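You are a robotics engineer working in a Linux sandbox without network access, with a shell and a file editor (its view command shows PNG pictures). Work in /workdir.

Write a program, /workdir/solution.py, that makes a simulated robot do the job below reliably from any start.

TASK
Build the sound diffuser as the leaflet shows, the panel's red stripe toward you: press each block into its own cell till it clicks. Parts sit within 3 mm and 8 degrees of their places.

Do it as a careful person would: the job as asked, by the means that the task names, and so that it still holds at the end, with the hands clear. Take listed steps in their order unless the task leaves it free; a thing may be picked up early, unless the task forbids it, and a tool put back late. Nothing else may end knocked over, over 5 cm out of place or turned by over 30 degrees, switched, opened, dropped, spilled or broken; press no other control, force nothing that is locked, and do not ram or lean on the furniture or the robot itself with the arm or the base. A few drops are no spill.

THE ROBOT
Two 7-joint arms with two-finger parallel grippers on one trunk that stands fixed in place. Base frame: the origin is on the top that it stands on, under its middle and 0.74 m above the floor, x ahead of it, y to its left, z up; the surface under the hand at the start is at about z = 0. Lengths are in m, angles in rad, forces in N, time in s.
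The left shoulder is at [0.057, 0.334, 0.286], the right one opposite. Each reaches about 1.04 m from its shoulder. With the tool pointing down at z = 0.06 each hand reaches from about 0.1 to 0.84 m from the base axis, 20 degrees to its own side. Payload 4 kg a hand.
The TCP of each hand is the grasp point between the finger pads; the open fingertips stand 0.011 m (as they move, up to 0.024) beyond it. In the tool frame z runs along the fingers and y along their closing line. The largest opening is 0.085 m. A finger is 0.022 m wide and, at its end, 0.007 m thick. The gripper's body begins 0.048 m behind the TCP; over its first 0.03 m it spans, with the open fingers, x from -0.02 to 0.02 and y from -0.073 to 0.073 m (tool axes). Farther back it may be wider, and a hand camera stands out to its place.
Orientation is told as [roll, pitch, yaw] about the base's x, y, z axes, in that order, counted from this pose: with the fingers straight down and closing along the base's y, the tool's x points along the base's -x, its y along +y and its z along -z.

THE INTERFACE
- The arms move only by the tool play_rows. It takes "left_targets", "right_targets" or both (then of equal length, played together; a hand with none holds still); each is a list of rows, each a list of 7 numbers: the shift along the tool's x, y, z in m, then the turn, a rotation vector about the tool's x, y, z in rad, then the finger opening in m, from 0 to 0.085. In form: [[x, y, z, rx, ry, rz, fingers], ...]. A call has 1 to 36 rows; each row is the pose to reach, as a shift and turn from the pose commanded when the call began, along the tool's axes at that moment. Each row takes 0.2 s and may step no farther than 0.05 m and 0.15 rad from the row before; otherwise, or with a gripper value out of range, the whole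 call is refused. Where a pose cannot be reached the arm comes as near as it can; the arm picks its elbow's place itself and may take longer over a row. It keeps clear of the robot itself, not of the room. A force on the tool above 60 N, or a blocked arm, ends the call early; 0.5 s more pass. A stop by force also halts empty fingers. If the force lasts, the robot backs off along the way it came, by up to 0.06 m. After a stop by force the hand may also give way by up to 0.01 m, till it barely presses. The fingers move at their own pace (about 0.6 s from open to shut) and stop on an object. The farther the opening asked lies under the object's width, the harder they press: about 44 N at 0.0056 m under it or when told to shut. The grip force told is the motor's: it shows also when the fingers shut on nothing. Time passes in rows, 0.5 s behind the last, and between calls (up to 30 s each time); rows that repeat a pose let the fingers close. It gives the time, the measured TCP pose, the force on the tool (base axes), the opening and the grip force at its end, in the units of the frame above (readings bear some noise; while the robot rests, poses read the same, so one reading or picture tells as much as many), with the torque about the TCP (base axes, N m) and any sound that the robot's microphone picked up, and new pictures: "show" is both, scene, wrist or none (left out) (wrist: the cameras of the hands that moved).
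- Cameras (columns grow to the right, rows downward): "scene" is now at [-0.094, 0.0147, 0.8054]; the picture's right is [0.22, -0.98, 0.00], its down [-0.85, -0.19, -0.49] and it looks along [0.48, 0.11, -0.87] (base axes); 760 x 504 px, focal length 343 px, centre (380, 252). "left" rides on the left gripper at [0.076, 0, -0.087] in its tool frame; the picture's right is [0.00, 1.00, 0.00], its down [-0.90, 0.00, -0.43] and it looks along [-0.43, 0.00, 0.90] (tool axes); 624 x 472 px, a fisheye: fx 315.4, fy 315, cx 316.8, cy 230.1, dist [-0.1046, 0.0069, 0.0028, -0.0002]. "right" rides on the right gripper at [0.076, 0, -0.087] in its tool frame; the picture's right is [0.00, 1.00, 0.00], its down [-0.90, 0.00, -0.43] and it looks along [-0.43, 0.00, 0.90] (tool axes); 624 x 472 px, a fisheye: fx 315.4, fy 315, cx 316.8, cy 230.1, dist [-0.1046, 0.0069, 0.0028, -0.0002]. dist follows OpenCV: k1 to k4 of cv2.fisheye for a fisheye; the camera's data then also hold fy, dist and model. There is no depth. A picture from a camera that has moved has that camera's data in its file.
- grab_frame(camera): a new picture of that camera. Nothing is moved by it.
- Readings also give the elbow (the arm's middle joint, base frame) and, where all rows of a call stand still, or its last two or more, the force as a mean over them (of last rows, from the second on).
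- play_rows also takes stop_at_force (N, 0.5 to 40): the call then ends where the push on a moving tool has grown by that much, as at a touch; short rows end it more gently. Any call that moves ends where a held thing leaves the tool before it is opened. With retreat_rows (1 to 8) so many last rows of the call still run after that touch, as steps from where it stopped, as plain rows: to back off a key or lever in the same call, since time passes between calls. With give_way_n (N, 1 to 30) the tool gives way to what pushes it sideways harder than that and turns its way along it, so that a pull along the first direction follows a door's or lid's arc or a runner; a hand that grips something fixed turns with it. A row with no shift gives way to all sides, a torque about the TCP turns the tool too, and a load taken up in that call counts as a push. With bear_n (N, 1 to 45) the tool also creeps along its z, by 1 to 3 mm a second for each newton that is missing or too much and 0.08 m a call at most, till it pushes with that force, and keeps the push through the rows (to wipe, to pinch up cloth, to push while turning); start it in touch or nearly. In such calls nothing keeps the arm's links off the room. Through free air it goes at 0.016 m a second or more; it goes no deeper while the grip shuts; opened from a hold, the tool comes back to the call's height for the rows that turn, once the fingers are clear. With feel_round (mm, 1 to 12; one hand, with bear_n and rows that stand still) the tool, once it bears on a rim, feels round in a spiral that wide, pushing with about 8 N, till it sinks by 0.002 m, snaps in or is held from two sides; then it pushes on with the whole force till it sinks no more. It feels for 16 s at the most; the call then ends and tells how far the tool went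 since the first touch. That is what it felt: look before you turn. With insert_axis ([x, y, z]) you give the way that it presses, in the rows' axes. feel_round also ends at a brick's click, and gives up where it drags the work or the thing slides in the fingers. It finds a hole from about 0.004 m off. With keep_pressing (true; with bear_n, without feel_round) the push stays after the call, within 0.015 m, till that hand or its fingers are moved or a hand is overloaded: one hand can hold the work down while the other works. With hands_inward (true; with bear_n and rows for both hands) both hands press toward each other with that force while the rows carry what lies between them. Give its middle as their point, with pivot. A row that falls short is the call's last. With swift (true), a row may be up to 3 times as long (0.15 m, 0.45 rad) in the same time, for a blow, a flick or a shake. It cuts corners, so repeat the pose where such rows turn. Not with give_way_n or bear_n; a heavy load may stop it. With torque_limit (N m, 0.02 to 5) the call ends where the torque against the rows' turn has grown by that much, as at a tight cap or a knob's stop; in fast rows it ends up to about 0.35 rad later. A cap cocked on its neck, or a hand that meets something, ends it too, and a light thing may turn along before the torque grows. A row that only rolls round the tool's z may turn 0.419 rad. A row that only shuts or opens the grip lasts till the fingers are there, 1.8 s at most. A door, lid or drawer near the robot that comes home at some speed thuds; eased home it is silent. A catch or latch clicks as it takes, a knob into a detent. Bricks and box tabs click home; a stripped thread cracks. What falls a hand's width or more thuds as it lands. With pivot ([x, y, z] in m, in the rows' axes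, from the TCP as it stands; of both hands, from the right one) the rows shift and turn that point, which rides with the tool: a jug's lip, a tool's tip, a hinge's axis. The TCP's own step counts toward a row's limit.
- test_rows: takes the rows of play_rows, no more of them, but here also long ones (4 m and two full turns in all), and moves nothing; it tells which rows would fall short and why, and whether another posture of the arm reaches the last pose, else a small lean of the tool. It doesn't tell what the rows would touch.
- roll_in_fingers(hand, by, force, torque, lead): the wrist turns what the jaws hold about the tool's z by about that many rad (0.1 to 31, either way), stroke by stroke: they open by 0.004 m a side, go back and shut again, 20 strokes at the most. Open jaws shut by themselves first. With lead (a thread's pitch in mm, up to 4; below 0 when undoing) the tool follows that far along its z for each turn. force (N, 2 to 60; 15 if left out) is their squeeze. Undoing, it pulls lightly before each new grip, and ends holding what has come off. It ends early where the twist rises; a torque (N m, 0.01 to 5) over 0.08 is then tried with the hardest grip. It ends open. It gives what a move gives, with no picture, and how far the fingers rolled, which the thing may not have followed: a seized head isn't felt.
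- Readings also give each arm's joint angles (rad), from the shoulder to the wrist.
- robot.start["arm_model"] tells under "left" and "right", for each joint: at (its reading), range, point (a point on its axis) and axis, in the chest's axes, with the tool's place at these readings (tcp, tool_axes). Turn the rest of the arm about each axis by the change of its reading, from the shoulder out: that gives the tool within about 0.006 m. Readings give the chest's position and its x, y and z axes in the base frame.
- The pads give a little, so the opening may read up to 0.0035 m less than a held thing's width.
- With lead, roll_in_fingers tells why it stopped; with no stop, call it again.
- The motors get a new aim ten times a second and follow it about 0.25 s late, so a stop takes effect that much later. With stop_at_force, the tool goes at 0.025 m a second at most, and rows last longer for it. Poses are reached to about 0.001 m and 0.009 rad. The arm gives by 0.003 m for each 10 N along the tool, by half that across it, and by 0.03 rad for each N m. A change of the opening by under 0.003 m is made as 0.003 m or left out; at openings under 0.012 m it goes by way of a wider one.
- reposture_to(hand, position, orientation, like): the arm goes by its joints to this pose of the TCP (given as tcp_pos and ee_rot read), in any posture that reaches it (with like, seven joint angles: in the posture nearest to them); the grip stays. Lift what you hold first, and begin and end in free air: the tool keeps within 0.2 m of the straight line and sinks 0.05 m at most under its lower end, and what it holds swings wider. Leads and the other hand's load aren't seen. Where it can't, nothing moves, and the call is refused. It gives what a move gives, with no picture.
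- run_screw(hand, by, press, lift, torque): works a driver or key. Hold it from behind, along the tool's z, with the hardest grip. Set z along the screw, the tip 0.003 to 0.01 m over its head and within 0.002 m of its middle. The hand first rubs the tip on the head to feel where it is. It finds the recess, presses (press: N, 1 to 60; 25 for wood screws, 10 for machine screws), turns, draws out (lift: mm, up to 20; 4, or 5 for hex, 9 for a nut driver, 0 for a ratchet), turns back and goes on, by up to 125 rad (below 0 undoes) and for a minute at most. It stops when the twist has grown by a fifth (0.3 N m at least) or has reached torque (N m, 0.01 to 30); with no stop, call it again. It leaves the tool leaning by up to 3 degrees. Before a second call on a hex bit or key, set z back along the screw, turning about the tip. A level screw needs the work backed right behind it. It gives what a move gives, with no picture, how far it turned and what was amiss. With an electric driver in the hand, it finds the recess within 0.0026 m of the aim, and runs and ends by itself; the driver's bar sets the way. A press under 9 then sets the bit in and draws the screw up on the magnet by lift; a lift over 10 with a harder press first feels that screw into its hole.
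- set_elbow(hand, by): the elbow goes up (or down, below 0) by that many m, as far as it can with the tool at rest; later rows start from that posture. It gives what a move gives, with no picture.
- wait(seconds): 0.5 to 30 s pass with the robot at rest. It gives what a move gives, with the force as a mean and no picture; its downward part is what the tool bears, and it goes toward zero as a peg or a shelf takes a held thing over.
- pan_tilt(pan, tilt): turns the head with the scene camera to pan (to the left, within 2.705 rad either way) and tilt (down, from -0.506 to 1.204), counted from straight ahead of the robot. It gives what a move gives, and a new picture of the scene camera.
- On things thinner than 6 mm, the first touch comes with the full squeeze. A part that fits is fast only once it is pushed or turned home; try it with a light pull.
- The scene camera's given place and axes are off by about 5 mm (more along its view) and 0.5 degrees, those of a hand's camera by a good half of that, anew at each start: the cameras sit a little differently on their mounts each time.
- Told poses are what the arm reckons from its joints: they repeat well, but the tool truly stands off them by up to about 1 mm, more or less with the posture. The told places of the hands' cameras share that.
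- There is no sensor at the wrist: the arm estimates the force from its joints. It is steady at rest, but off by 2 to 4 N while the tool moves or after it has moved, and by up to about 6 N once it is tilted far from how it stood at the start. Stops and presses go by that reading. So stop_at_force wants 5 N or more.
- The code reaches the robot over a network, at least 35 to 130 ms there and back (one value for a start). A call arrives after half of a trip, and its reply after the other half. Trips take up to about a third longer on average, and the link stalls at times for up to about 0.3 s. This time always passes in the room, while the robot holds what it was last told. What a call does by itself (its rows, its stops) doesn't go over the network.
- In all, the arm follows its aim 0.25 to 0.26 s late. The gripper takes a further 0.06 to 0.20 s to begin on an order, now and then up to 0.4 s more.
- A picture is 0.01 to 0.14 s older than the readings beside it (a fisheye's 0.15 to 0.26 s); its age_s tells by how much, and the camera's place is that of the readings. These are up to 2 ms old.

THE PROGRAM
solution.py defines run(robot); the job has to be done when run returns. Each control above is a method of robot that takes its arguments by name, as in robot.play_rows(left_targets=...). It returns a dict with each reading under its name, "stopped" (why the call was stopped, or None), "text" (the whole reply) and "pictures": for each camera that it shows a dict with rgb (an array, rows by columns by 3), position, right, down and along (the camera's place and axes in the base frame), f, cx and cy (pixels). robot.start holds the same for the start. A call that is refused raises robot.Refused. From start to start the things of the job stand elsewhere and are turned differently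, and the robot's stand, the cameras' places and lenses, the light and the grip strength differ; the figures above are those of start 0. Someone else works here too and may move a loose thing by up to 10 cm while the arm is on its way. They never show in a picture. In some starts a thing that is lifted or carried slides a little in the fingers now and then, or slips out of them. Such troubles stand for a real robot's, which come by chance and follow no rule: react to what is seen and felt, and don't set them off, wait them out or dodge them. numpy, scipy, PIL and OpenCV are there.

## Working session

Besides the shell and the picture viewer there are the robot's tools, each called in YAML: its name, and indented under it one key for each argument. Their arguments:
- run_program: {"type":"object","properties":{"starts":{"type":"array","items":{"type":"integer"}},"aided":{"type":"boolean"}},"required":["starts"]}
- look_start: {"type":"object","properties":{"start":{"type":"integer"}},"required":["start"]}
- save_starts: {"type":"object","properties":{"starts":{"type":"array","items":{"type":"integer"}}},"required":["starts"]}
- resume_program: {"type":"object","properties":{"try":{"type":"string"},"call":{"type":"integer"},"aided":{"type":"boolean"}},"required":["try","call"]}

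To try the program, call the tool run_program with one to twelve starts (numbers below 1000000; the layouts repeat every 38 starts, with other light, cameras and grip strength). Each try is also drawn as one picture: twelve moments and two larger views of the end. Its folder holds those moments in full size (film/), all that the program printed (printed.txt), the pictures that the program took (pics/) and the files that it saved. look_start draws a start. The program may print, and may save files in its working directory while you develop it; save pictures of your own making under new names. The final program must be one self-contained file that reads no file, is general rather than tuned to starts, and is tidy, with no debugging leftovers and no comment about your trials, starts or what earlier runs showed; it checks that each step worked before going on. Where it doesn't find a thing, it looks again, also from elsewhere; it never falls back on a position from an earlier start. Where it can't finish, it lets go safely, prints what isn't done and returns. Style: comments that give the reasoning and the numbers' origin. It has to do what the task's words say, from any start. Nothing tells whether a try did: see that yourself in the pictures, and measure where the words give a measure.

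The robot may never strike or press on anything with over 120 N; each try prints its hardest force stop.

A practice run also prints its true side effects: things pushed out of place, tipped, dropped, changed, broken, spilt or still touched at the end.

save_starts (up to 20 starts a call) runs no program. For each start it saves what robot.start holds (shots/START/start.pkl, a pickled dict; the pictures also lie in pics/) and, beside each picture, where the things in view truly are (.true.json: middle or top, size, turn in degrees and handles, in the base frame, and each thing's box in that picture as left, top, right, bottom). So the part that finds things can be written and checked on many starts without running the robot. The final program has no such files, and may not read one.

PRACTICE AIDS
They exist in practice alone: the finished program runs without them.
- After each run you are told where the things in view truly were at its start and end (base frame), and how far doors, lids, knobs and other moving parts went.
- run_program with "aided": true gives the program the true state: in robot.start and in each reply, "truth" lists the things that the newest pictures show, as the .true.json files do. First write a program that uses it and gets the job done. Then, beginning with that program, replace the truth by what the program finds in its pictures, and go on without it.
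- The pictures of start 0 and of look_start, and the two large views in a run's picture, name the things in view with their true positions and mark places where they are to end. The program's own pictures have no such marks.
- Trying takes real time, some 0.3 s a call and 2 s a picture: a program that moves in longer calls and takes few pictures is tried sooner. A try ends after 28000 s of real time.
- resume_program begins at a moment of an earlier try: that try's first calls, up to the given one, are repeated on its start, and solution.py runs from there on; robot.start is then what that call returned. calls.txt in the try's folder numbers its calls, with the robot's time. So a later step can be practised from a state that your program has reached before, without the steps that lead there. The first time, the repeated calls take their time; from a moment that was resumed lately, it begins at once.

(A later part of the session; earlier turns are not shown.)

```bash
cd /workdir/dev; cat parts/10_geom.py parts/20_arm.py parts/30_view.py
```

```text
import itertools
from collections import namedtuple

import cv2
import numpy as np
from scipy.optimize import least_squares
from scipy.spatial.transform import Rotation
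from scipy.special import ndtr

# ---------------------------------------------------------------- the kit
# Lengths are in m. The kit's sizes were measured on the parts; where the parts are is
# always taken from the pictures.
SIDE = 0.038                      # every block is this square
LENGTH = {"white": 0.030, "yellow": 0.055, "teal": 0.080, "brown": 0.105}  # leaflet's order
COUNT = {"white": 5, "yellow": 4, "teal": 4, "brown": 4}                   # leaflet's parts list
CHAMFER, BEVEL = 0.0018, 0.0008   # round a block's foot, and round its head; only the foot clicks in
COLS, ROWS = 5, 4                 # cells along the stripe, and away from it
PITCH, WALL, RIM = 0.042, 0.003, 0.012
BOARD_TOP, CELL_FLOOR, PANEL_TOP = 0.009, 0.027, 0.039
PANEL_HALF = np.array([COLS, ROWS]) * PITCH / 2 - WALL / 2 + RIM
BOARD_HALF = np.array([0.345, 0.138])  # the building board, with the panel in its middle
STRIPE_HALF = np.array([0.030, 0.0035])

UP = np.array([0.0, 0.0, 1.0])
DOWN_R = np.diag([-1.0, 1.0, -1.0])    # the tool's axes at roll = pitch = yaw = 0


class Failed(Exception):
    """A step did not work; the caller looks again or gives up."""


# ---------------------------------------------------------------- poses and boxes
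def unit(v):
    return v / (np.linalg.norm(v, axis=-1, keepdims=True) + 1e-12)


def rot(v):
    """Rotation matrix (or a stack of them) of a rotation vector."""
    v = np.asarray(v, float)
    return cv2.Rodrigues(v)[0] if v.ndim == 1 else Rotation.from_rotvec(v).as_matrix()


def rotvec(R):
    return Rotation.from_matrix(R).as_rotvec()


def angle(Ra, Rb):
    return float(np.arccos(np.clip((np.trace(Ra.T @ Rb) - 1) / 2, -1, 1)))


def swing(a, b):
    """Rotation vector of the shortest turn from direction a to direction b."""
    n = np.cross(a, b)
    return unit(n) * np.arctan2(np.linalg.norm(n), a @ b)


def tool(yaw=0.0, pitch=0.0):
    """Tool axes; a negative pitch swings the fingers away from the hand camera."""
    return rot(UP * yaw) @ rot([0.0, pitch, 0.0]) @ DOWN_R


class Pose(namedtuple("Pose", "p R")):
    """A place and axes (the columns of R)."""

    def __matmul__(self, other):
        return Pose(self.p + self.R @ other.p, self.R @ other.R)

    def inv(self):
        return Pose(-self.R.T @ self.p, self.R.T)

    def shifted(self, d):
        return Pose(self.p + d, self.R)

    def apply(self, points):
        return points @ self.R.T + self.p


CORNERS = np.array(list(itertools.product((-1.0, 1.0), repeat=3)))


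class Boxes(namedtuple("Boxes", "c R h")):
    """A stack of boxes: middles, axes and half sizes."""

    @staticmethod
    def spans(rows):
        """From rows of x0, x1, y0, y1, z0, z1."""
        s = np.array(rows, float).reshape(-1, 3, 2)
        return Boxes(s.mean(2), np.tile(np.eye(3), (len(s), 1, 1)), np.abs(s[..., 1] - s[..., 0]) / 2)

    @staticmethod
    def join(parts):
        return Boxes(*(np.concatenate(f) for f in zip(NOTHING, *parts)))

    @staticmethod
    def bars(a, b, radius):
        """Square bars from the points a to the points b."""
        z = unit(b - a)
        x = unit(np.cross(z, [0.6, 0.8, 0.01]))
        h = np.c_[np.full((len(z), 2), radius), np.linalg.norm(b - a, axis=1) / 2 + radius / 2]
        return Boxes((a + b) / 2, np.stack([x, np.cross(z, x), z], -1), h)

    def pick(self, which):
        return Boxes(*(f[which] for f in self))

    def at(self, *poses):
        """These boxes carried to each of the poses, pose by pose."""
        p, R = np.array([a.p for a in poses]), np.array([a.R for a in poses])
        return Boxes((p[:, None] + np.einsum("nij,mj->nmi", R, self.c)).reshape(-1, 3),
                     (R[:, None] @ self.R[None]).reshape(-1, 3, 3), np.tile(self.h, (len(p), 1)))

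    def corners(self):
        return self.c[:, None] + np.einsum("nij,nkj->nki", self.R, CORNERS * self.h[:, None])

    def gaps(self, other, far=0.03):
        """Each box's clearance from the other boxes (separating axes), capped at far."""
        out = np.full(len(self.c), far)
        reach = [np.einsum("nij,nj->ni", np.abs(b.R), b.h) for b in (self, other)]
        near = np.abs(self.c[:, None] - other.c[None]) < reach[0][:, None] + reach[1][None] + far
        i, j = np.nonzero(near.all(2))
        if len(i):
            A, B = self.R[i].transpose(0, 2, 1), other.R[j].transpose(0, 2, 1)
            axes = np.concatenate([A, B, unit(np.cross(A[:, :, None], B[:, None])).reshape(-1, 9, 3)], 1)
            gap = (np.abs(axes @ (other.c[j] - self.c[i])[..., None])
                   - np.abs(axes @ self.R[i]) @ self.h[i][..., None]
                   - np.abs(axes @ other.R[j]) @ other.h[j][..., None])[..., 0]
            gap[np.linalg.norm(axes, axis=2) < 0.5] = -1.0  # parallel edges give no axis
            np.minimum.at(out, i, gap.max(1))
        return out

    def hide(self, eye, points):
        """Which of the points lie behind one of the boxes, seen from the eye."""
        o = np.einsum("nji,nj->ni", self.R, eye - self.c)[:, None]
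        d = np.einsum("nji,mj->nmi", self.R, points - eye) + 1e-12
        a, b = (-self.h[:, None] - o) / d, (self.h[:, None] - o) / d
        enter, leave = np.minimum(a, b).max(2), np.maximum(a, b).min(2)
        return ((enter < leave) & (enter < 0.995) & (leave > 0)).any(0)


NOTHING = Boxes.spans([])


def half_size(colour):
    return np.array([SIDE, SIDE, LENGTH[colour]]) / 2


class Block:
    """A block; the z axis of its pose runs along its length."""

    def __init__(self, colour, pose, heading=0.0):
        self.colour, self.pose, self.half = colour, pose, half_size(colour)
        self.heading = heading   # evidence that z points to its head (above 0) or to its foot
        self.seen_from = np.inf  # from how far off its pose was measured
        self.sure = 2.0          # how surely it is a block; see Patch.support

    def foot_toward(self, direction):
        """Whether an end points that way and has been seen to be the foot."""
        way = self.pose.R[:, 2] @ direction
        return abs(way) > 0.2 and self.heading * np.sign(way) < -0.5

    def box(self, grow=0.0):
        return Boxes(self.pose.p[None], self.pose.R[None], self.half[None] + grow)


# ---------------------------------------------------------------- the hand and the arm
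OPEN = 0.085
ROW_SHIFT, ROW_TURN = 0.045, 0.14  # just under what one row may step
WRIST = 0.31                       # from the TCP back to the wrist's middle (arm model)
LINK_RADIUS = 0.05
EASY_SWING = 0.8                   # rad; with the elbow so far out, all joints have room both ways
PADS, PALM = [0, 1, 3, 4], [2, 5, 6]  # which of the hand's boxes its own camera sees


def tip_reach(opening):
    """How far the fingertips stand beyond the TCP: they swing on links 57 mm long,
    from 24 mm when shut to 11 mm when open."""
    return 0.0243 - 0.057 + np.sqrt(0.057 ** 2 - (opening / 2 - 0.006) ** 2)


def pad_reach(opening):
    """From the TCP to where the pads grip: half a pad's width short of the fingertips."""
    return tip_reach(opening) - 0.011


def hand_boxes(opening):
    """The hand's outline in the tool's axes, measured with the other hand's camera."""
    y, t = opening / 2, tip_reach(opening)
    rows = []
    for s in (-1, 1):
        rows += [[-0.011, 0.011, s * y, s * (y + 0.0075), t - 0.038, t],              # pad
                 [-0.009, 0.009, s * y, s * (y + 0.014), t - 0.040, t - 0.005],        # its back
                 [-0.017, 0.017, s * y, s * (y + 0.033), t - 0.062, t - 0.038]]        # knuckle
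    wide = max(0.069, y + 0.033)
    rows += [[-0.020, 0.020, -wide, wide, -0.100, -0.048],       # palm and links
             [-0.040, 0.040, -0.040, 0.040, -WRIST, -0.098],     # housing and wrist
             [-0.053, -0.030, -0.020, 0.020, -0.122, -0.084],    # plug box
             [0.035, 0.102, -0.020, 0.020, -0.128, -0.084],      # hand camera
             [0.035, 0.082, -0.047, 0.047, -0.172, -0.134]]      # sensor head
    return Boxes.spans(rows)


def line(a, b, step=ROW_SHIFT, turns=0):
    """Poses from a (left out) to b, a row apart. The lean and the turn about the vertical
    change evenly, so the fingers keep pointing downward; turns adds whole turns, to go
    the other way round."""
    leans = [swing(-UP, x.R[:, 2]) for x in (a, b)]
    yaws = [rotvec(rot(-lean) @ x.R @ DOWN_R)[2] for lean, x in zip(leans, (a, b))]
    turn = (yaws[1] - yaws[0] + np.pi) % (2 * np.pi) - np.pi
    turn -= np.copysign(2 * np.pi * turns, turn)
    lean = np.linalg.norm(leans[1] - leans[0])
    n = int(max(np.linalg.norm(b.p - a.p) / step, (np.hypot(turn, lean) + 0.3 * lean) / ROW_TURN)) + 1
    return [Pose(a.p + (b.p - a.p) * k, rot(leans[0] + (leans[1] - leans[0]) * k) @ tool(yaws[0] + turn * k))
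            for k in np.arange(1, n + 1) / n]


class Arm:
    """One arm: its kinematics, its latest readings and what it holds."""

    def __init__(self, robot, name):
        self.robot, self.name = robot, name
        self.side = 1.0 if name == "left" else -1.0
        model, chest = robot.start["arm_model"][name], np.array(robot.start["chest position"])
        self.zero, self.range = np.array(model["at"]), np.array(model["range"])
        self.points, self.axes = np.array(model["point"]) + chest, unit(np.array(model["axis"]))
        self.tcp = Pose(np.array(model["tcp"]) + chest, np.array(model["tool_axes"]).T)
        self.shoulder = self.points[1]
        self.read(robot.start)
        self.opening, self.arrived, self.clicked = OPEN, True, False
        self.give = np.zeros(3)   # by how much a push holds the tool off its commanded place
        self.held = None          # the Block in the fingers, its pose in the tool's axes
        self.camera_error = None  # see calibrate

    def read(self, reply):
        get = lambda key: np.array(reply[f"{self.name}_{key}"])
        self.pose = Pose(get("tcp_pos"), Rotation.from_euler("xyz", get("ee_rot")).as_matrix() @ DOWN_R)
        self.q, self.force, self.width = get("joint angles"), get("ft_force"), float(get("gripper_width"))

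    def forward(self, q):
        """The tool's pose, and each joint's point and axis, at these joint angles."""
        R, t, points, axes = np.eye(3), np.zeros(3), np.empty((7, 3)), np.empty((7, 3))
        for i in range(7):
            points[i], axes[i] = R @ self.points[i] + t, R @ self.axes[i]
            R = R @ rot(self.axes[i] * (q[i] - self.zero[i]))
            t = points[i] - R @ self.points[i]
        return Pose(t, R) @ self.tcp, points, axes

    def follow(self, q, poses):
        """Predict the joints along a path: the arm goes by least joint motion. Gives the last
        joint angles and the links' points for each pose, or None where the path comes near a
        joint's end (the arm would then swing its elbow far out to make up for it)."""
        margin = np.array([0.15, 0.15, 0.15, 0.04, 0.15, 0.08, 0.15])
        low = np.minimum(self.range[:, 0] + margin, q - 0.01)
        high = np.maximum(self.range[:, 1] - margin, q + 0.01)
        low[3] = min(0.25, q[3] - 0.01)  # a nearly straight elbow follows badly
        links = []
        now, points, axes = self.forward(q)
        for goal in poses:
            for _ in range(8):
                error = np.r_[goal.p - now.p, cv2.Rodrigues(goal.R @ now.R.T)[0][:, 0]]
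                if np.abs(error[:3]).max() < 0.001 and np.abs(error[3:]).max() < 0.004:
                    break
                J = np.vstack([np.cross(axes, now.p - points).T, axes.T])
                step = J.T @ np.linalg.solve(J @ J.T + 1e-5 * np.eye(6), error)
                q = q + step * min(1.0, 0.12 / np.abs(step).max())
                now, points, axes = self.forward(q)
            else:
                return None
            if (q < low).any() or (q > high).any():
                return None
            links.append(points[[1, 3, 5]])
        return q, np.array(links)

    def boxes(self, q=None):
        """The arm's links and its hand, where they are now or at these joint angles."""
        pose, points, _ = self.forward(self.q if q is None else q)
        return Boxes.bars(points[[1, 3]], points[[3, 5]], LINK_RADIUS), hand_boxes(self.width).at(pose)

    def elbow(self, q):
        """How far the elbow is swung outward from the top of its circle (rad), and by how much it
        would sink between the top and the circle's side."""
        shoulder, elbow, wrist = self.forward(q)[1][[1, 3, 5]]
        axis = unit(wrist - shoulder)
        top = UP - axis * axis[2]
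        up, out = (elbow - shoulder) @ unit(top), (elbow - shoulder) @ unit(np.cross(top, axis)) * self.side
        return np.arctan2(out, up), np.hypot(out, up) * np.linalg.norm(top)

    def stretch(self, pose):
        """At this pose, the distance from shoulder to wrist and how far the wrist bends with the elbow at ease."""
        upper, fore = np.linalg.norm(np.diff(self.points[[1, 3, 5]], axis=0), axis=1)
        axis = pose.p - pose.R[:, 2] * WRIST - self.shoulder
        far = np.linalg.norm(axis)
        axis, along = axis / far, np.clip((far ** 2 + fore ** 2 - upper ** 2) / (2 * far * fore), -1, 1)
        elbow = rot(axis * -self.side * EASY_SWING) @ unit(UP - axis * axis[2])
        return far, np.arccos((axis * along - elbow * np.sqrt(1 - along ** 2)) @ pose.R[:, 2])

    def awkward(self, q):
        """Whether the elbow has drifted over the top, or a joint has turned over or toward its end."""
        return self.elbow(q)[0] < 0.05 or min(q[1], q[5]) < 0 or np.abs(q[[0, 2, 4]]).max() > 2.7

    def ease(self):
        """Swing the elbow back if it has drifted far from where it is at ease; the tool stays at rest."""
        swung, drop = self.elbow(self.q)
        if 0.05 < swung < 0.5 or swung > 1.25:
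            self.read(self.robot.set_elbow(hand=self.name, by=float(drop * (np.cos(EASY_SWING) - np.cos(swung)))))

    def reposture(self, pose, joints):
        turn = Rotation.from_matrix(pose.R @ DOWN_R).as_euler("xyz")
        self.read(self.robot.reposture_to(hand=self.name, position=pose.p.tolist(), orientation=turn.tolist(), like=joints))

    def play(self, poses, opening=None, hold=0, **options):
        """Go through the poses, then stand for hold rows; gives why it was stopped, or None. Rows count
        from the pose last commanded. Unless the tool is pushing, that is taken to be the measured one,
        so errors cannot add up."""
        self.opening = self.opening if opening is None else opening
        poses = list(poses) + [(poses or [self.pose])[-1]] * hold
        while True:
            aim = self.pose.shifted(self.give)
            poses[:1] = line(aim, poses[0], step=0.049)
            rows, back = [], aim.inv()
            for pose in poses[:36]:
                local = back @ pose
                row = np.r_[local.p, rotvec(local.R), self.opening]
                if rows and np.linalg.norm(row[3:6] - rows[-1][3:6]) > 0.149:
                    break  # far from the call's first pose, rotation vectors step wider
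                rows.append(row)
            targets = {f"{self.name}_targets": np.round(rows, 6).tolist()}
            reply = self.robot.play_rows(**targets, show="none", **options)
            self.read(reply)
            self.clicked |= "snap" in str(reply.get("heard"))
            goal, poses = poses[len(rows) - 1], poses[len(rows):]
            short = goal.p - self.pose.p
            self.arrived = np.linalg.norm(short) < 0.012 and angle(goal.R, self.pose.R) < 0.06
            self.give = short * ("stop_at_force" in options and not reply["stopped"] and np.linalg.norm(short) > 0.004)
            if reply["stopped"] or not self.arrived or not poses:
                return reply["stopped"]


# ---------------------------------------------------------------- pictures
def ramp(x, zero, one):
    """Evidence from -1 to 1 that is 0 at x = zero and 1 at x = one."""
    return np.clip((x - zero) / (one - zero), -1, 1)


def lookup(image, uv):
    """The image's values at pixel places of any shape; 0 outside it."""
    flat = uv.reshape(-1, 2).astype(np.float32)
    padded = np.vstack([flat, np.zeros((-len(flat) % 256, 2), np.float32)]).reshape(-1, 256, 2)
    out = cv2.remap(image, padded, None, cv2.INTER_LINEAR)
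    return out.reshape((-1,) + image.shape[2:])[:len(flat)].reshape(uv.shape[:-1] + image.shape[2:])


def fill_hull(mask, uv, value):
    hull = cv2.convexHull(np.clip(uv.reshape(-1, 2), -2000, 2000).astype(np.float32))
    cv2.fillConvexPoly(mask, np.round(hull * 4).astype(np.int32), value, shift=2)


def grid(xs, ys, z):
    x, y = np.meshgrid(xs, ys)
    return np.stack([x, y, np.full_like(x, z)], -1)


class View:
    """A picture with its camera. Colours are logarithms, so shade only shifts them."""

    def __init__(self, picture, arm=None, arms=NOTHING):
        """arm: the one that carries the camera. arms: boxes round the rest of both arms."""
        self.arms = arms
        self.lens = {k: v for k, v in picture.items() if k != "rgb"}
        axes = np.stack([picture[k] for k in ("right", "down", "along")], 1)
        self.told = Pose(np.array(picture["position"], float), Rotation.from_matrix(axes).as_matrix())
        self.log = np.log(cv2.GaussianBlur(picture["rgb"].astype(np.float32), (0, 0), 0.6) + 4)
        self.mount(np.zeros(6))
        # free: 1 where the room shows, 0.5 on the pads, 0 on the rest of the hand and off the lens.
        self.free = np.ones(self.log.shape[:2], np.float32)
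        if arm is not None:
            lens, (rows, cols) = self.lens, self.free.shape
            pixels = grid(np.arange(1.0, cols, 3), np.arange(1.0, rows, 3), 0.0)[..., :2]
            bent = (pixels - [lens["cx"], lens["cy"]]) / [lens["f"], lens["fy"]]
            rays = cv2.fisheye.undistortPoints(bent, np.eye(3), np.array(lens["dist"], float)).reshape(-1, 2)
            rays = self.told.apply(np.c_[rays, np.ones(len(rays))])
            hand = hand_boxes(arm.width).at(arm.pose)
            pads, rest = (hand.pick(part).hide(self.told.p, rays).reshape(bent.shape[:2]) for part in (PADS, PALM))
            rest |= np.linalg.norm(bent, axis=-1) > 0.95  # the fisheye's black rim
            self.free = cv2.erode(cv2.resize(np.float32((1 - 0.5 * pads) * ~rest), (cols, rows)), np.ones((5, 5)))
        # Bench, board and panel are all equally rosy, so their median takes out the colour cast.
        log, free = self.at(grid(np.arange(0.1, 0.9, 0.01), np.arange(-0.17, 0.3, 0.01), 0.0))
        rosy = self.rosy(log[free > 0.9], 0.0)
        self.cast = float(np.median(rosy)) if len(rosy) > 20 else -0.05

    def mount(self, error):
        """Allow for the camera's mounting error: a shift and a turn in its own axes."""
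        self.pose = self.told @ Pose(error[:3], rot(error[3:]))

    def project(self, points):
        d = (points - self.pose.p) @ self.pose.R
        lens = self.lens
        if lens.get("model") == "fisheye":
            r = np.hypot(d[..., 0], d[..., 1]) + 1e-12
            theta = np.minimum(np.arctan2(r, d[..., 2]), 1.7)
            scale = theta * np.polyval(np.r_[np.array(lens["dist"])[::-1], 1.0], theta ** 2) / r
        else:
            scale = 1 / np.maximum(d[..., 2], 1e-3)
        return d[..., :2] * scale[..., None] * [lens["f"], lens.get("fy", lens["f"])] + [lens["cx"], lens["cy"]]

    def at(self, points):
        """The colours seen toward these points, and how free the sight is."""
        uv = self.project(points)
        return lookup(self.log, uv), lookup(self.free, uv)

    def shows(self, box):
        """What part of the box is in the picture and not behind the hand."""
        return float(np.mean(lookup(self.free, self.project(box.corners() * 0.9 + box.c * 0.1)) > 0.9))

    def rosy(self, log, cast=None):
        """Red and blue against green, weighted so that neither sun nor sky light changes it:
        0 on bench, board and panel, 0.04 on white, 0.22 on brown, -0.35 on yellow blocks."""
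        return log[..., 0] - 1.74 * log[..., 1] + 0.74 * log[..., 2] - (self.cast if cast is None else cast)

    def looks(self, colour, log, pixel=None, free=None):
        """Evidence (-1 to 1) that these colours belong to a block of that colour. The limits lie
        midway between the measured colours. White is hardly rosier than the bench, so in an
        image (with pixel m per pixel) it also counts where it is brighter than all round it."""
        red, blue, rosy = log[..., 0] - log[..., 1], log[..., 2] - log[..., 1], self.rosy(log)
        if colour == "teal":
            return ramp(red, -0.17, -0.27)
        if colour == "yellow":
            return np.minimum(ramp(rosy, -0.11, -0.17), ramp(blue, -0.30, -0.40))
        if colour == "brown":
            return np.minimum.reduce([ramp(rosy, 0.11, 0.16), ramp(red, 0.15, 0.23), ramp(red, 0.85, 0.75)])
        plain = np.minimum.reduce([ramp(np.abs(rosy - 0.03), 0.12, 0.08), ramp(red, -0.17, -0.10), ramp(red, 0.28, 0.22)])
        pale = np.minimum(plain, ramp(blue, -0.23, -0.17))
        if pixel is None:
            return pale
        # In this mix of green and blue, bench and board are equally bright and white is 0.18 brighter.
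        light = cv2.GaussianBlur(log[..., 1] + 2 * log[..., 2], (0, 0), 0.001 / pixel) / 3
        known = cv2.erode(np.uint8((free > 0.9) & (plain > 0)), np.ones((5, 5))) > 0
        window = np.ones((int(0.065 / pixel) | 1,) * 2, np.uint8)  # wider than a white block looks
        lowest = cv2.erode(np.where(known, light, 9), window)
        bright = light - cv2.dilate(np.where(lowest < 9, lowest, 0), window)
        rosy = cv2.GaussianBlur(rosy, (0, 0), 0.0015 / pixel)
        return np.minimum(pale, ramp(bright + 2 * np.clip(rosy, 0, 0.045), 0.125, 0.185))


# ---------------------------------------------------------------- the panel
# The panel's own axes: origin on the bench under its middle, y toward the red stripe, z up.
STRIPE_Y = PANEL_HALF[1] - RIM / 2 + 0.001


def flat_pose(x, y, yaw):
    return Pose(np.array([x, y, 0.0]), rot(UP * yaw))


def flat_numbers(pose):
    return np.array([pose.p[0], pose.p[1], np.arctan2(pose.R[1, 0], pose.R[0, 0])])


def cell_pose(cell, colour):
    """A seated block's pose in the panel's axes. Rows and columns count as on the leaflet:
    with the stripe toward the reader, from the far left cell."""
    row, col = cell
    return Pose(np.array([((COLS - 1) / 2 - col) * PITCH, (row - (ROWS - 1) / 2) * PITCH,
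                          CELL_FLOOR + LENGTH[colour] / 2]), np.eye(3))


def find_panel(view, near=None):
    """The panel's rough pose, by matching its dark wood and red stripe against a view from
    above: all over the bench and any way round, or finely near a given pose. None if unseen."""
    if near is None:
        pixel, middle, half, yaws = 0.004, np.array([0.45, 0.0]), 0.42, np.arange(0, 2 * np.pi, 0.05)
    else:
        pixel, middle, half, yaws = 0.001, near.p[:2], 0.17, flat_numbers(near)[2] + np.arange(-0.08, 0.081, 0.01)
    steps = np.arange(-half, half, pixel)
    log, free = view.at(grid(middle[0] + steps, middle[1] + steps, PANEL_TOP))
    red, rosy, seen = log[..., 0] - log[..., 1], view.rosy(log), free > 0.9
    wood = np.minimum(ramp(red, 0.23, 0.29), ramp(np.abs(rosy), 0.12, 0.08))
    light = log[..., 1] - cv2.GaussianBlur(log[..., 1], (0, 0), 0.003 / pixel)
    image = np.dstack([wood, np.clip(ramp(rosy, 0.15, 0.4), 0, 1), ramp(light, 0.0, 0.1)]) * seen[..., None]
    steps_in = np.arange(-0.148, 0.148, pixel)
    best = (0.0, None)
    for yaw in yaws:
        xy = (grid(steps_in, steps_in, 0.0) @ rot(UP * yaw))[..., :2]
        out = (np.abs(xy) - PANEL_HALF).max(-1)
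        stripe = (np.abs(xy - [0, STRIPE_Y]) < STRIPE_HALF).all(-1)
        off_wall = np.abs((xy / PITCH + np.array([COLS, ROWS]) / 2 + 0.5) % 1 - 0.5).min(-1) * PITCH
        mean = lambda mask: mask / max(mask.sum(), 1)
        template = np.dstack([mean(out < 0) - mean((out > 0) & (out < 0.02)), mean(stripe),
                              mean((out < -RIM - 0.003) & (off_wall < WALL / 2)) * (near is not None)])
        _, score, _, at = cv2.minMaxLoc(cv2.matchTemplate(image.astype(np.float32), template.astype(np.float32),
                                                          cv2.TM_CCORR))
        if score > best[0]:
            best = (score, flat_pose(*(middle + steps[list(at)] - steps_in[0]), yaw))
    return best[1] if best[0] > 1.0 else None


def panel_marks():
    """Lines on the panel's top that can be measured: each cell's sides and the stripe's. For
    each its middle, the way across it, its half length and its kind."""
    marks = []
    for axis, (n, m) in enumerate(((COLS, ROWS), (ROWS, COLS))):
        across, along = np.eye(3)[axis], np.eye(3)[1 - axis]
        for i, j in itertools.product(range(n + 1), range(m)):
            side = (i == n) - (i == 0)
            middle = across * ((i - n / 2) * PITCH - side * WALL / 2) + along * (j - (m - 1) / 2) * PITCH
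            marks.append((middle, across * (side or 1), 0.011, "rim" if side else "wall"))
        for side in (-1, 1):
            marks.append((np.array([0, STRIPE_Y, 0]) + across * side * STRIPE_HALF[axis], -side * across,
                          0.6 * STRIPE_HALF[1 - axis], "stripe"))
    middle, across, length, kind = (np.array(f) for f in zip(*marks))
    return middle + UP * PANEL_TOP, across, length, kind


def measure_marks(view, panel, cover=None):
    """Where the marks show in this view: their middles and ways across in the panel's axes,
    and the unit rays (camera's axes) along which they were seen. cover: boxes that may hide them."""
    middle, across, length, kind = panel_marks()
    step, offsets = 0.0002, np.arange(-30, 31)  # 6 mm to either side
    along = np.cross(UP, across)[:, None] * length[:, None, None] * np.linspace(-1, 1, 9)[:, None]
    points = panel.apply((middle[:, None] + along)[:, None] + (across[:, None] * offsets[:, None] * step)[:, :, None])
    log, free = view.at(points)
    seen = free.min((1, 2)) > 0.9
    if cover is not None and len(cover.c):
        ends = points[:, 10:-10:20, ::4]
        seen &= ~cover.hide(view.pose.p, ends.reshape(-1, 3)).reshape(len(ends), -1).any(1)
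    light, rosy = log[..., 1].mean(2), view.rosy(log).mean(2)
    ahead = lambda profile, n: profile[:, 12 + n:len(offsets) - 12 + n]
    # A wall's top is a bright line; the rim is brighter than the cell, the stripe rosier than the rim.
    response = np.where((kind == "wall")[:, None],
                        np.sqrt(np.clip(ahead(light, 0) - ahead(light, -9), 0, None)
                                * np.clip(ahead(light, 0) - ahead(light, 9), 0, None)),
                        np.where((kind == "rim")[:, None], ahead(light, 3) - ahead(light, -3),
                                 ahead(rosy, 3) - ahead(rosy, -3)))
    peak = response.argmax(1)
    seen &= (response.max(1) > 0.05) & (peak > 0) & (peak < response.shape[1] - 1)
    found = panel.apply(middle + across * (offsets[12 + peak] * step)[:, None])
    return middle[seen], across[seen], unit(found[seen] - view.pose.p) @ view.pose.R


def mark_errors(camera, panel, marks):
    """By how many mm the measured marks miss the panel's lines, across them."""
    middle, across, rays = marks
    eye = panel.inv() @ camera
    rays = rays @ eye.R.T
    hit = eye.p + rays * ((PANEL_TOP - eye.p[2]) / rays[:, 2])[:, None]
    return ((hit - middle) * across).sum(1) * 1000


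def fit_panel(view, panel, cover=None, spread=(0.002, 0.002, 0.01)):
    """The panel's pose as this view shows it, starting from one that is good to the spread."""
    start = flat_numbers(panel)
    for _ in range(2):
        marks = measure_marks(view, panel, cover)
        if len(marks[0]) < 4:
            break
        fit = least_squares(lambda x: np.r_[mark_errors(view.pose, flat_pose(*(start + x * spread)), marks), 0.3 * x],
                            np.zeros(3), loss="cauchy", f_scale=0.4)
        panel = flat_pose(*(start + fit.x * spread))
    return panel


def calibrate(views, panel):
    """A hand camera's mounting error and the panel's pose, from views of the panel with the
    wrist turned differently: the error turns with the wrist and the panel does not. Gives both
    and the median miss in mm."""
    spread = np.array([0.003] * 3 + [0.006] * 3 + [0.01, 0.01, 0.05])  # the told errors; a rough panel
    start = np.r_[np.zeros(6), flat_numbers(panel)]
    seen_at = [find_panel(view, panel) or panel for view in views]
    x = np.zeros(9)
    for _ in range(3):
        marks = [measure_marks(view, fit_panel(view, pose)) for view, pose in zip(views, seen_at)]

        def errors(x):
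            e = start + x * spread
            error, pose = Pose(e[:3], rot(e[3:6])), flat_pose(*e[6:])
            return np.concatenate([mark_errors(v.told @ error, pose, m) for v, m in zip(views, marks)] + [0.4 * x])

        x = least_squares(errors, least_squares(errors, x).x, loss="cauchy", f_scale=0.5).x
        e = start + x * spread
        seen_at = [flat_pose(*e[6:])] * len(views)
        for view in views:
            view.mount(e[:6])
    misses = np.abs(errors(x)[:-9])
    return e[:6], seen_at[0], float(np.median(misses)) if len(misses) > 20 * len(views) else np.inf
```

```bash
cd /workdir/dev; cat parts/40_blocks.py parts/50_leaflet.py
```

```text
# ---------------------------------------------------------------- seeing blocks
# A box's edges as pairs of corners and its faces' normals. AROUND[face, edge] is +-1 for the
# four edges of a face, signed so that they run the same way round it.
EDGES = np.array([(a, b) for a in range(8) for b in range(a) if np.abs(CORNERS[a] - CORNERS[b]).sum() == 2])
NORMALS = np.vstack([np.eye(3), -np.eye(3)])
AROUND = (np.sign(NORMALS @ np.cross(CORNERS[EDGES[:, 1]], CORNERS[EDGES[:, 0]]).T)
          * (NORMALS @ CORNERS[EDGES].mean(1).T == 1))
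LYING = rot([0.0, np.pi / 2, 0.0])


def edge_points(corners, n):
    """n points along each edge, for corners of shape (..., 8, dimensions)."""
    k = ((np.arange(n, dtype=np.float32) + 0.5) / n)[:, None]
    return corners[..., EDGES[:, 0], None, :] * (1 - k) + corners[..., EDGES[:, 1], None, :] * k


def search(score, start, spread, rounds=12, size=120):
    """The numbers with the highest score and that score, by the cross-entropy method: sample,
    keep the best eighth, and sample again in their shape."""
    random = np.random.default_rng(0)
    best = mean = np.array(start, float)
    shape = np.diag(np.square(spread))
    for _ in range(rounds):
        x = mean + random.standard_normal((size, len(mean))) @ np.linalg.cholesky(shape).T
        x[0], x[1] = best, mean
        scores = score(x)
        elite = x[np.argsort(-scores)[:size // 8]]
        steps = elite - (mean + elite.mean(0)) / 2
        best, mean, shape = elite[0], elite.mean(0), 0.25 * shape + 0.75 * steps.T @ steps / len(elite)
    return best, float(scores.max())


class Patch:
    """The surroundings of a block in one view, straightened to a pinhole picture, for scoring
    poses. cover: boxes that hide the block. twins: boxes of its colour behind it, against which
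    only its edges tell."""

    def __init__(self, view, colour, centre, cover=NOTHING, twins=NOTHING, held=False):
        distance, self.f = np.linalg.norm(centre - view.pose.p), view.lens["f"]
        self.eye = Pose(view.pose.p, rot(swing(view.pose.R[:, 2], unit(centre - view.pose.p))) @ view.pose.R)
        self.colour, self.half, self.pixel = colour, half_size(colour), distance / self.f
        self.n = int((0.045 + LENGTH[colour] / 2) / self.pixel)
        steps = np.arange(-self.n, self.n + 1) * self.pixel
        log, free = view.at(self.eye.apply(grid(steps, steps, distance)))
        self.free = np.float32(free > (0.4 if held else 0.9))
        self.free[:, [0, -1]] = 0  # so the sums along its rows stay as they are beyond its ends
        self.blot(cover)
        unhidden = cv2.erode(self.free, np.ones((3, 3)))
        self.blot(twins)
        # White tells only against the bench round it; in the fingers it may be shaded or dazzling.
        self.evidence = view.looks(colour, log, self.pixel, self.free) * self.free * (colour != "white" or not held)
        # A white block's sides are often as dull as the bench, so they only count in favour.
        sides = np.maximum(self.evidence, -0.1) if colour == "white" else self.evidence
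        # Seen aslant against the light, a block's upper face can lose all its colour in the glare.
        self.worst = -0.1 if colour != "white" and -self.eye.R[2, 2] < 0.85 else -2.0
        sums = np.cumsum(np.dstack([self.evidence, sides]), axis=1)
        # Edges as doubled-angle vectors, scaled so that every clear one peaks near 1.
        light = np.exp(log)
        gx, gy = (cv2.Sobel(light, -1, *order, scale=1 / 8) for order in ((1, 0), (0, 1)))
        peak = cv2.dilate((gx ** 2 + gy ** 2).sum(2), np.ones((5, 5)))
        grain = (0.02 * cv2.blur(light, (7, 7))) ** 2  # wood grain changes by up to 2 % a pixel
        scale = unhidden / (peak + grain.sum(2))
        self.maps = np.dstack([sums - sums[:, self.n, None], (gx ** 2 - gy ** 2).sum(2) * scale,
                               (2 * gx * gy).sum(2) * scale]).astype(np.float32)

    def project(self, points):
        d = (points - self.eye.p) @ self.eye.R
        return np.float32(d[..., :2] / np.maximum(d[..., 2:], 0.01) * self.f + self.n)

    def blot(self, boxes):
        for corners in boxes.corners():
            if ((corners - self.eye.p) @ self.eye.R[:, 2]).min() > 0.01:
                fill_hull(self.free, self.project(corners), 0.0)

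    def terms(self, p, R):
        """For a stack of poses: each face's area in the picture (below 0 if it faces away) and the
        colour evidence on it (summed along its edges, by Green's theorem); each edge's length
        and how well the picture has an edge along it."""
        uv = self.project(p[:, None] + (CORNERS * self.half) @ R.transpose(0, 2, 1))
        du, dv = np.moveaxis(uv[:, EDGES[:, 1]] - uv[:, EDGES[:, 0]], -1, 0)
        points = edge_points(uv, 10)
        points[..., 0] = np.clip(points[..., 0], 0, 2 * self.n)
        top, side, cosine, sine = np.moveaxis(lookup(self.maps, points).mean(2), -1, 0)
        area = (uv[:, EDGES, 0].mean(2) * dv) @ AROUND.T
        top = np.maximum((top * dv) @ AROUND.T, self.worst * np.abs(area))
        inside = np.where(R[:, 2] @ NORMALS.T > 0.7, top, (side * dv) @ AROUND.T)
        length = np.hypot(du, dv) + 1e-6
        return area, inside, length, (cosine * (dv ** 2 - du ** 2) - sine * 2 * du * dv) / length ** 2

    def score(self, p, R):
        """About 1 for the colour on the visible faces plus about 1 for their edges."""
        area, inside, length, edge = self.terms(p, R)
        # An edge shows if one of its faces does; faces under 3 pixels wide merge with their neighbour.
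        shows = np.clip((area[:, :, None] * np.abs(AROUND)).max(1) / length / 3, 0, 1)
        size = np.sqrt(SIDE * max(SIDE, LENGTH[self.colour])) / self.pixel
        trust = 0.5 if self.colour == "white" else 1.0  # sunlit bench can look white too
        return trust * (inside * (area > 0)).sum(1) / size ** 2 + (shows * length * edge).sum(1) / (4 * size)

    def support(self, block):
        """How much of the block is in sight (0 to 1), and how surely it is there (about 1 or more
        if so): its colour has to stand out against a 6 mm band round it, and edges have to run all
        round it or its upper face. Of a white block's colour only that face counts."""
        corners, white = block.box().corners()[0], self.colour == "white"
        area, inside, _, edge = (f[0] for f in self.terms(block.pose.p[None], block.pose.R[None]))
        upper = np.arange(6) == (NORMALS @ block.pose.R[2]).argmax()
        faces, shape, band = upper if white else area > 0, np.zeros_like(self.free), np.zeros_like(self.free)
        fill_hull(shape, self.project(corners[np.argsort(corners[:, 2])[4 * white:]]), 1.0)
        fill_hull(band, self.project(block.box(0.006).corners()), 1.0)
        fill_hull(band, self.project(block.box(0.001).corners()), 0.0)
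        seen = (shape * self.free).sum() / (shape.sum() + 1)
        sure = (inside[faces].sum() / (area[faces].sum() * seen + 1)
                - (band * self.evidence).sum() / ((band * self.free).sum() + 1))
        edge[lookup(self.free, edge_points(self.project(corners), 5)).mean(1) < 0.7] = 0.3  # hidden: unknown
        closed = max(np.sort(edge[r])[:r.sum() // 2].mean() for r in (f @ AROUND != 0 for f in (upper, area > 0)))
        self.dbg = (sure, closed)
        return seen, min(sure / 0.6, closed / 0.22) if white else sure + min(0.0, closed - 0.45)


def levelled(pose):
    """The pose turned so that its most upright axis is vertical."""
    axis = pose.R[:, np.abs(pose.R[2]).argmax()]
    return Pose(pose.p, rot(swing(axis * np.sign(axis[2]), UP)) @ pose.R)


def fit_resting(patches, ground, guess, reach):
    """The pose of a block that rests on the ground boxes, near a guess that is good to reach (m).
    Each pose tried is lowered till it touches, and height counts against it, so a block is taken
    as leaning or lying on another only where it must or clearly does."""
    half, pixel, corner = patches[0].half, 0.001, guess.p[:2] - 0.13
    heights = np.zeros((260, 260), np.float32)
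    for corners in sorted(ground.corners(), key=lambda c: c[:, 2].max()):
        fill_hull(heights, (corners[:, :2] - corner) / pixel, float(np.sort(corners[:, 2])[4]))
    height = lambda xy: lookup(heights, (xy - corner) / pixel)
    outline = np.float32(np.vstack([*edge_points(CORNERS, 9), CORNERS]) * half)

    def poses(x, start):
        """The resting poses for rows of shift and turn, and the highest ground under each."""
        R, xy = rot(x[:, 2:]) @ start.R, start.p[:2] + x[:, :2]
        points = outline @ np.float32(R).transpose(0, 2, 1)
        under = height(points[..., :2] + xy[:, None])
        return np.c_[xy, (under - points[..., 2]).max(1)], R, under.max(1)

    def score(x, start):
        p, R, under = poses(x, start)
        raised = p[:, 2] - half[np.abs(start.R[2]).argmax()]
        unstable = np.maximum(raised - under, 0)  # higher than it would be lying level
        return (np.mean([patch.score(p, R) for patch in patches], 0)
                - 10 * (raised + unstable) - np.minimum(100 * unstable, 0.1))

    def settle(starts, shift, tilt, turn, rounds):
        """Each start's best pose nearby, with its score; the best first."""
        found = []
        for start in starts:
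            x, value = search(lambda x: score(x, start), np.zeros(5), [shift, shift, tilt, tilt, turn], rounds)
            found.append((Pose(*(f[0] for f in poses(x[None], start)[:2])), value))
        return sorted(found, key=lambda f: -f[1])

    postures = ((np.eye(3), (0.0, 0.8)), (LYING, (0.0, 1.05, 2.1)))
    rough = settle([Pose(guess.p, rot(UP * yaw) @ R) for R, yaws in postures for yaw in yaws], reach, 0.05, 0.4, 8)
    standing, lying = (next((pose for pose, _ in rough if (abs(pose.R[2, 2]) > 0.7) == up), guess) for up in (True, False))
    level, level_score = settle([levelled(pose) for pose in (standing, lying, guess)], 0.002, 1e-5, 0.06, 8)[0]
    # Across the board's edge a block leans downhill, by 0.1 to 0.4 rad.
    steps = np.linspace(-0.04, 0.04, 21)
    around = grid(steps, steps, 0.0).reshape(-1, 3)
    downhill = unit(-np.minimum(height(level.p[:2] + around[:, :2]), BOARD_TOP) @ around * 1e3).round(1)
    tipped = [Pose(pose.p, rot(0.25 * np.cross(UP, downhill)) @ levelled(pose).R) for pose in (standing, lying)]
    leaning, leaning_score = settle([rough[0][0], guess] + tipped, 0.003, 0.1, 0.08, 12)[0]
    return settle([leaning], 0.001, 0.03, 0.02, 8)[0][0] if leaning_score > level_score + 0.04 else level


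def fit_free(patches, guess, reach):
    """The pose of a block that may lie any way round, from views from several sides."""
    def settle(start, shift, turn, rounds):
        pose = lambda x: (start.p + x[..., :3], rot(x[..., 3:]) @ start.R)
        x, value = search(lambda x: np.mean([patch.score(*pose(x)) for patch in patches], 0),
                          np.zeros(6), [shift] * 3 + [turn] * 3, rounds)
        return Pose(*pose(x)), value

    starts = [guess] + [Pose(guess.p, R) for R in Rotation.random(16, 0).as_matrix()]
    rough = sorted((settle(start, reach, 0.25, 10) for start in starts), key=lambda found: -found[1])
    return max((settle(pose, 0.003, 0.08, 14) for pose, _ in rough[:5]), key=lambda found: found[1])[0]


def fit_held(view, hand, block):
    """A held block's pose in the tool's axes, or None if it does not show. Between the pads it
    can only have slid and pivoted about their closing line."""
    patch = Patch(view, block.colour, (hand @ block.pose).p, held=True)

    # The far end's chamfer faces away from the camera, so the block looks that much shorter.
    patch.half = block.half - UP * CHAMFER / 2
    nearer = -np.sign(block.pose.R[2, 2]) * CHAMFER / 2

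    def poses(x):
        turn = rot(np.outer(x[:, 3], [0, 1, 0]))
        return turn @ block.pose.p + x[:, :3], turn @ block.pose.R

    def score(x):
        p, R = poses(x)
        off_pads = (np.abs(np.einsum("nij,ni->nj", R, UP * pad_reach(SIDE) - p)) - block.half).max(1)
        return (patch.score(hand.apply(p + R[..., 2] * nearer), hand.R @ R)
                - np.linalg.norm(x / [0.15, 0.03, 0.15, 3.0], axis=1) - 100 * np.maximum(off_pads - 0.003, 0))

    spread = np.array([0.002, 0.0003, 0.002, 0.03])
    found = [search(score, np.zeros(4), spread * wide, 14) for wide in (1, 2.5, 5)]
    for turn in np.radians([-60, -30, 30, 60, 90]):  # it may have lain otherwise than it seemed
        x, value = search(score, np.r_[block.pose.p - rot([0, turn, 0]) @ block.pose.p, turn], spread * 4, 14)
        found.append((x, value - 0.1))
    x, value = max(found, key=lambda f: f[1])
    return Pose(*(f[0] for f in poses(x[None]))) if value > (0.4 if block.colour == "white" else 0.7) else None


def misfit(profile, u, band, pixel):
    """The least squared misfit of a brightness profile (at the places u) to a band of that width
    between two evenly shaded faces, wherever it lies and however sharp the camera is."""
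    best = np.inf
    for middle, blur in itertools.product(np.arange(-0.002, 0.002, pixel / 4), (0.75, 0.9, 1.1, 1.35, 1.6)):
        before, after = (ndtr((u - middle + s * band / 2) / (blur * pixel)) for s in (1, -1))
        terms = np.c_[np.ones(len(u)), before, after, (1 - before) * u / 0.005, after * u / 0.005]
        best = min(best, np.mean((terms @ np.linalg.lstsq(terms, profile, rcond=None)[0] - profile) ** 2))
    return best


def heading_seen(view, block, cover):
    """Evidence that the block's z axis points to its head. Where an end and a side both show, the
    foot's chamfer lies between them as a band of its own shade; the head's bevel is half as wide."""
    evidence = 0.0
    for end, side in itertools.product((-1, 1), NORMALS[[0, 1, 3, 4]]):
        end_face, side_face = block.pose.R[:, 2] * end, block.pose.R @ side
        middle = block.pose.p + end_face * block.half[2] + side_face * SIDE / 2
        sight, pixel = unit(view.pose.p - middle), np.linalg.norm(view.pose.p - middle) / view.lens["f"]
        if min(end_face @ sight, side_face @ sight) < 0.25 or pixel > 0.0007:
            continue
        along = np.cross(side_face, end_face)
        across, u = unit(np.cross(sight, along)), np.arange(-70, 71) * 0.0001
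        strip = lambda shear: middle + np.linspace(-0.012, 0.012, 25)[:, None, None] * (along + shear * across) + u[:, None] * across
        if view.at(strip(0))[1].min() < 0.4 or cover.hide(view.pose.p, strip(0)[::4, ::35].reshape(-1, 3)).any():
            continue
        # Averaging along the edge takes out the grain; the sharpest average runs truly along it.
        profile = max((np.exp(view.at(strip(shear))[0]).sum(2).mean(0) for shear in np.arange(-0.06, 0.061, 0.015)),
                      key=lambda p: np.square(np.diff(p)).sum())
        steepest = 38 + np.abs(np.diff(profile))[38:-38].argmax()
        profile, u = profile[steepest - 38:steepest + 39] / profile.mean(), u[32:-32]
        head, foot = (misfit(profile, u, size * abs((side_face - end_face) @ across), pixel) + 0.003 ** 2
                      for size in (BEVEL, CHAMFER))
        odds = np.log(foot / head)
        evidence += end * np.clip(odds - np.clip(odds, -0.3, 0.3), -2, 2)  # shading alone gives up to 0.3
    return evidence
# ---------------------------------------------------------------- the leaflet
# The leaflet is an A3 sheet on a stand. Its own axes: origin in the middle of the "from above"
# diagram, x to the reader's right, y up the sheet. Measured on the rectified sheet:
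SHEET = [-0.335, 0.085, -0.065, 0.232]
SHEET_LEAN, DIAGRAM_Z = 0.48, 0.060
DIAGRAM_PITCH, DIAGRAM_HALF = 0.023, np.array([0.0635, 0.0525])
DIAGRAM_CELLS = grid((np.arange(COLS) - (COLS - 1) / 2) * DIAGRAM_PITCH,
                     ((ROWS - 1) / 2 - np.arange(ROWS)) * DIAGRAM_PITCH, 0.0)
# The printed colours: red and blue against green, and green against the paper, as logarithms.
INKS = {"white": (0.06, -0.11, -0.18), "yellow": (0.26, -0.81, -0.43), "teal": (-0.49, -0.04, -0.70),
        "brown": (0.30, -0.18, -1.15), None: (0.26, -0.42, -0.65)}


def sheet_axes(x):
    """The sheet's axes for rows of x, y, z, yaw, lean; at yaw 0 it faces +y."""
    return rot(UP * x[:, 3, None]) @ rot(np.eye(3)[0] * x[:, 4, None]) @ np.array([[-1.0, 0, 0], [0, 0, 1], [0, 1, 0]])


def diagram_score(view, x, reach):
    """How well the diagram shows at these poses, whatever its plan: a dark frame on pale paper,
    and cells that are plain inside and differ from their neighbours. Colours are compared at
    reach to either side of each border, so a long reach finds it from farther off."""
    R = sheet_axes(x)
    see = lambda points: view.at(x[:, None, :3] + points.reshape(-1, 3) @ R.transpose(0, 2, 1))
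    differ = lambda a, b: np.minimum(np.linalg.norm(a[0] - b[0], axis=-1), 0.5) * (np.minimum(a[1], b[1]) > 0.9)
    score, middles = 0.0, DIAGRAM_CELLS.reshape(-1, 3)
    for axis, cells in enumerate((DIAGRAM_CELLS[:, :-1], DIAGRAM_CELLS[1:])):
        way = np.eye(3)[axis]
        before, after = (see(cells + way * (DIAGRAM_PITCH / 2 + s * reach)) for s in (-1, 1))
        low, high = (see(middles + way * s * (DIAGRAM_PITCH / 2 - reach)) for s in (-1, 1))
        score = score + differ(before, after).mean(1) - differ(low, high).mean(1)
        for side in (-1, 1):
            edge = way * side * DIAGRAM_HALF[axis] + np.outer(np.linspace(-0.045, 0.045, 7), np.eye(3)[1 - axis])
            frame, paper = (see(edge + way * side * s * reach / 2) for s in (-1, 1))
            score = score + 0.25 * (np.clip(paper[0][..., 2] - frame[0][..., 2], -0.5, 1.2)
                                    * (np.minimum(paper[1], frame[1]) > 0.9)).mean(1)
    return score


def find_leaflet(views, panel):
    """The sheet's pose, or None. The diagram is sought where teal and yellow show close together."""
    facing, best = flat_numbers(panel)[2], (0.0, None)
    places = grid(np.arange(0.1, 1.0, 0.004), np.arange(-0.45, 0.45, 0.004), DIAGRAM_Z)
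    for view in views:
        log, free = view.at(places)
        near = [cv2.dilate(np.uint8((view.looks(c, log) > 0) & (free > 0.9)), np.ones((15, 15))) > 0
                for c in ("teal", "yellow")]
        spots = places[near[0] & near[1]][::2]
        x = np.array([[*spot, facing + yaw, SHEET_LEAN] for spot in spots for yaw in np.arange(-0.4, 0.41, 0.16)])
        if not len(x):
            continue
        rough = np.concatenate([diagram_score(view, part, 0.006) for part in np.array_split(x, len(x) // 2000 + 1)])
        for start in x[np.argsort(-rough)[:3]]:
            fine, score = search(lambda y: diagram_score(view, y, 0.003), start, [0.003, 0.003, 1e-4, 0.06, 0.01])
            if score > best[0]:
                best = (score, fine)
    return Pose(best[1][:3], sheet_axes(best[1][None])[0]) if best[0] > 1.0 else None


def read_plan(view, sheet):
    """The colour that belongs in each cell, or None unless this view shows every cell clearly
    and the colours add up to the parts list."""
    steps = np.linspace(-0.005, 0.005, 5)
    log, free = view.at(sheet.apply(DIAGRAM_CELLS.reshape(-1, 1, 3) + grid(steps, steps, 0.0).reshape(-1, 3)))
    margin = grid(np.array([-1, 1]) * (DIAGRAM_HALF[0] + 0.006), np.linspace(-0.05, 0.05, 11), 0.0)
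    paper = view.at(sheet.apply(margin.reshape(-1, 3)))[0]
    red, green, blue = (np.median(log, 1) - np.median(paper[paper[:, 1] >= np.median(paper[:, 1])], 0)).T
    seen = np.c_[red - green, blue - green, green]
    # Shade changes the brightness most, so that counts half.
    misses = np.linalg.norm((seen[:, None] - np.array(list(INKS.values()))) * [1, 1, 0.5], axis=2)
    colours = [list(INKS)[i] for i in misses.argmin(1)]
    if free.min() < 0.9 or any(colours.count(c) != n for c, n in COUNT.items()):
        return None
    return {divmod(i, COLS): colour for i, colour in enumerate(colours) if colour}
```

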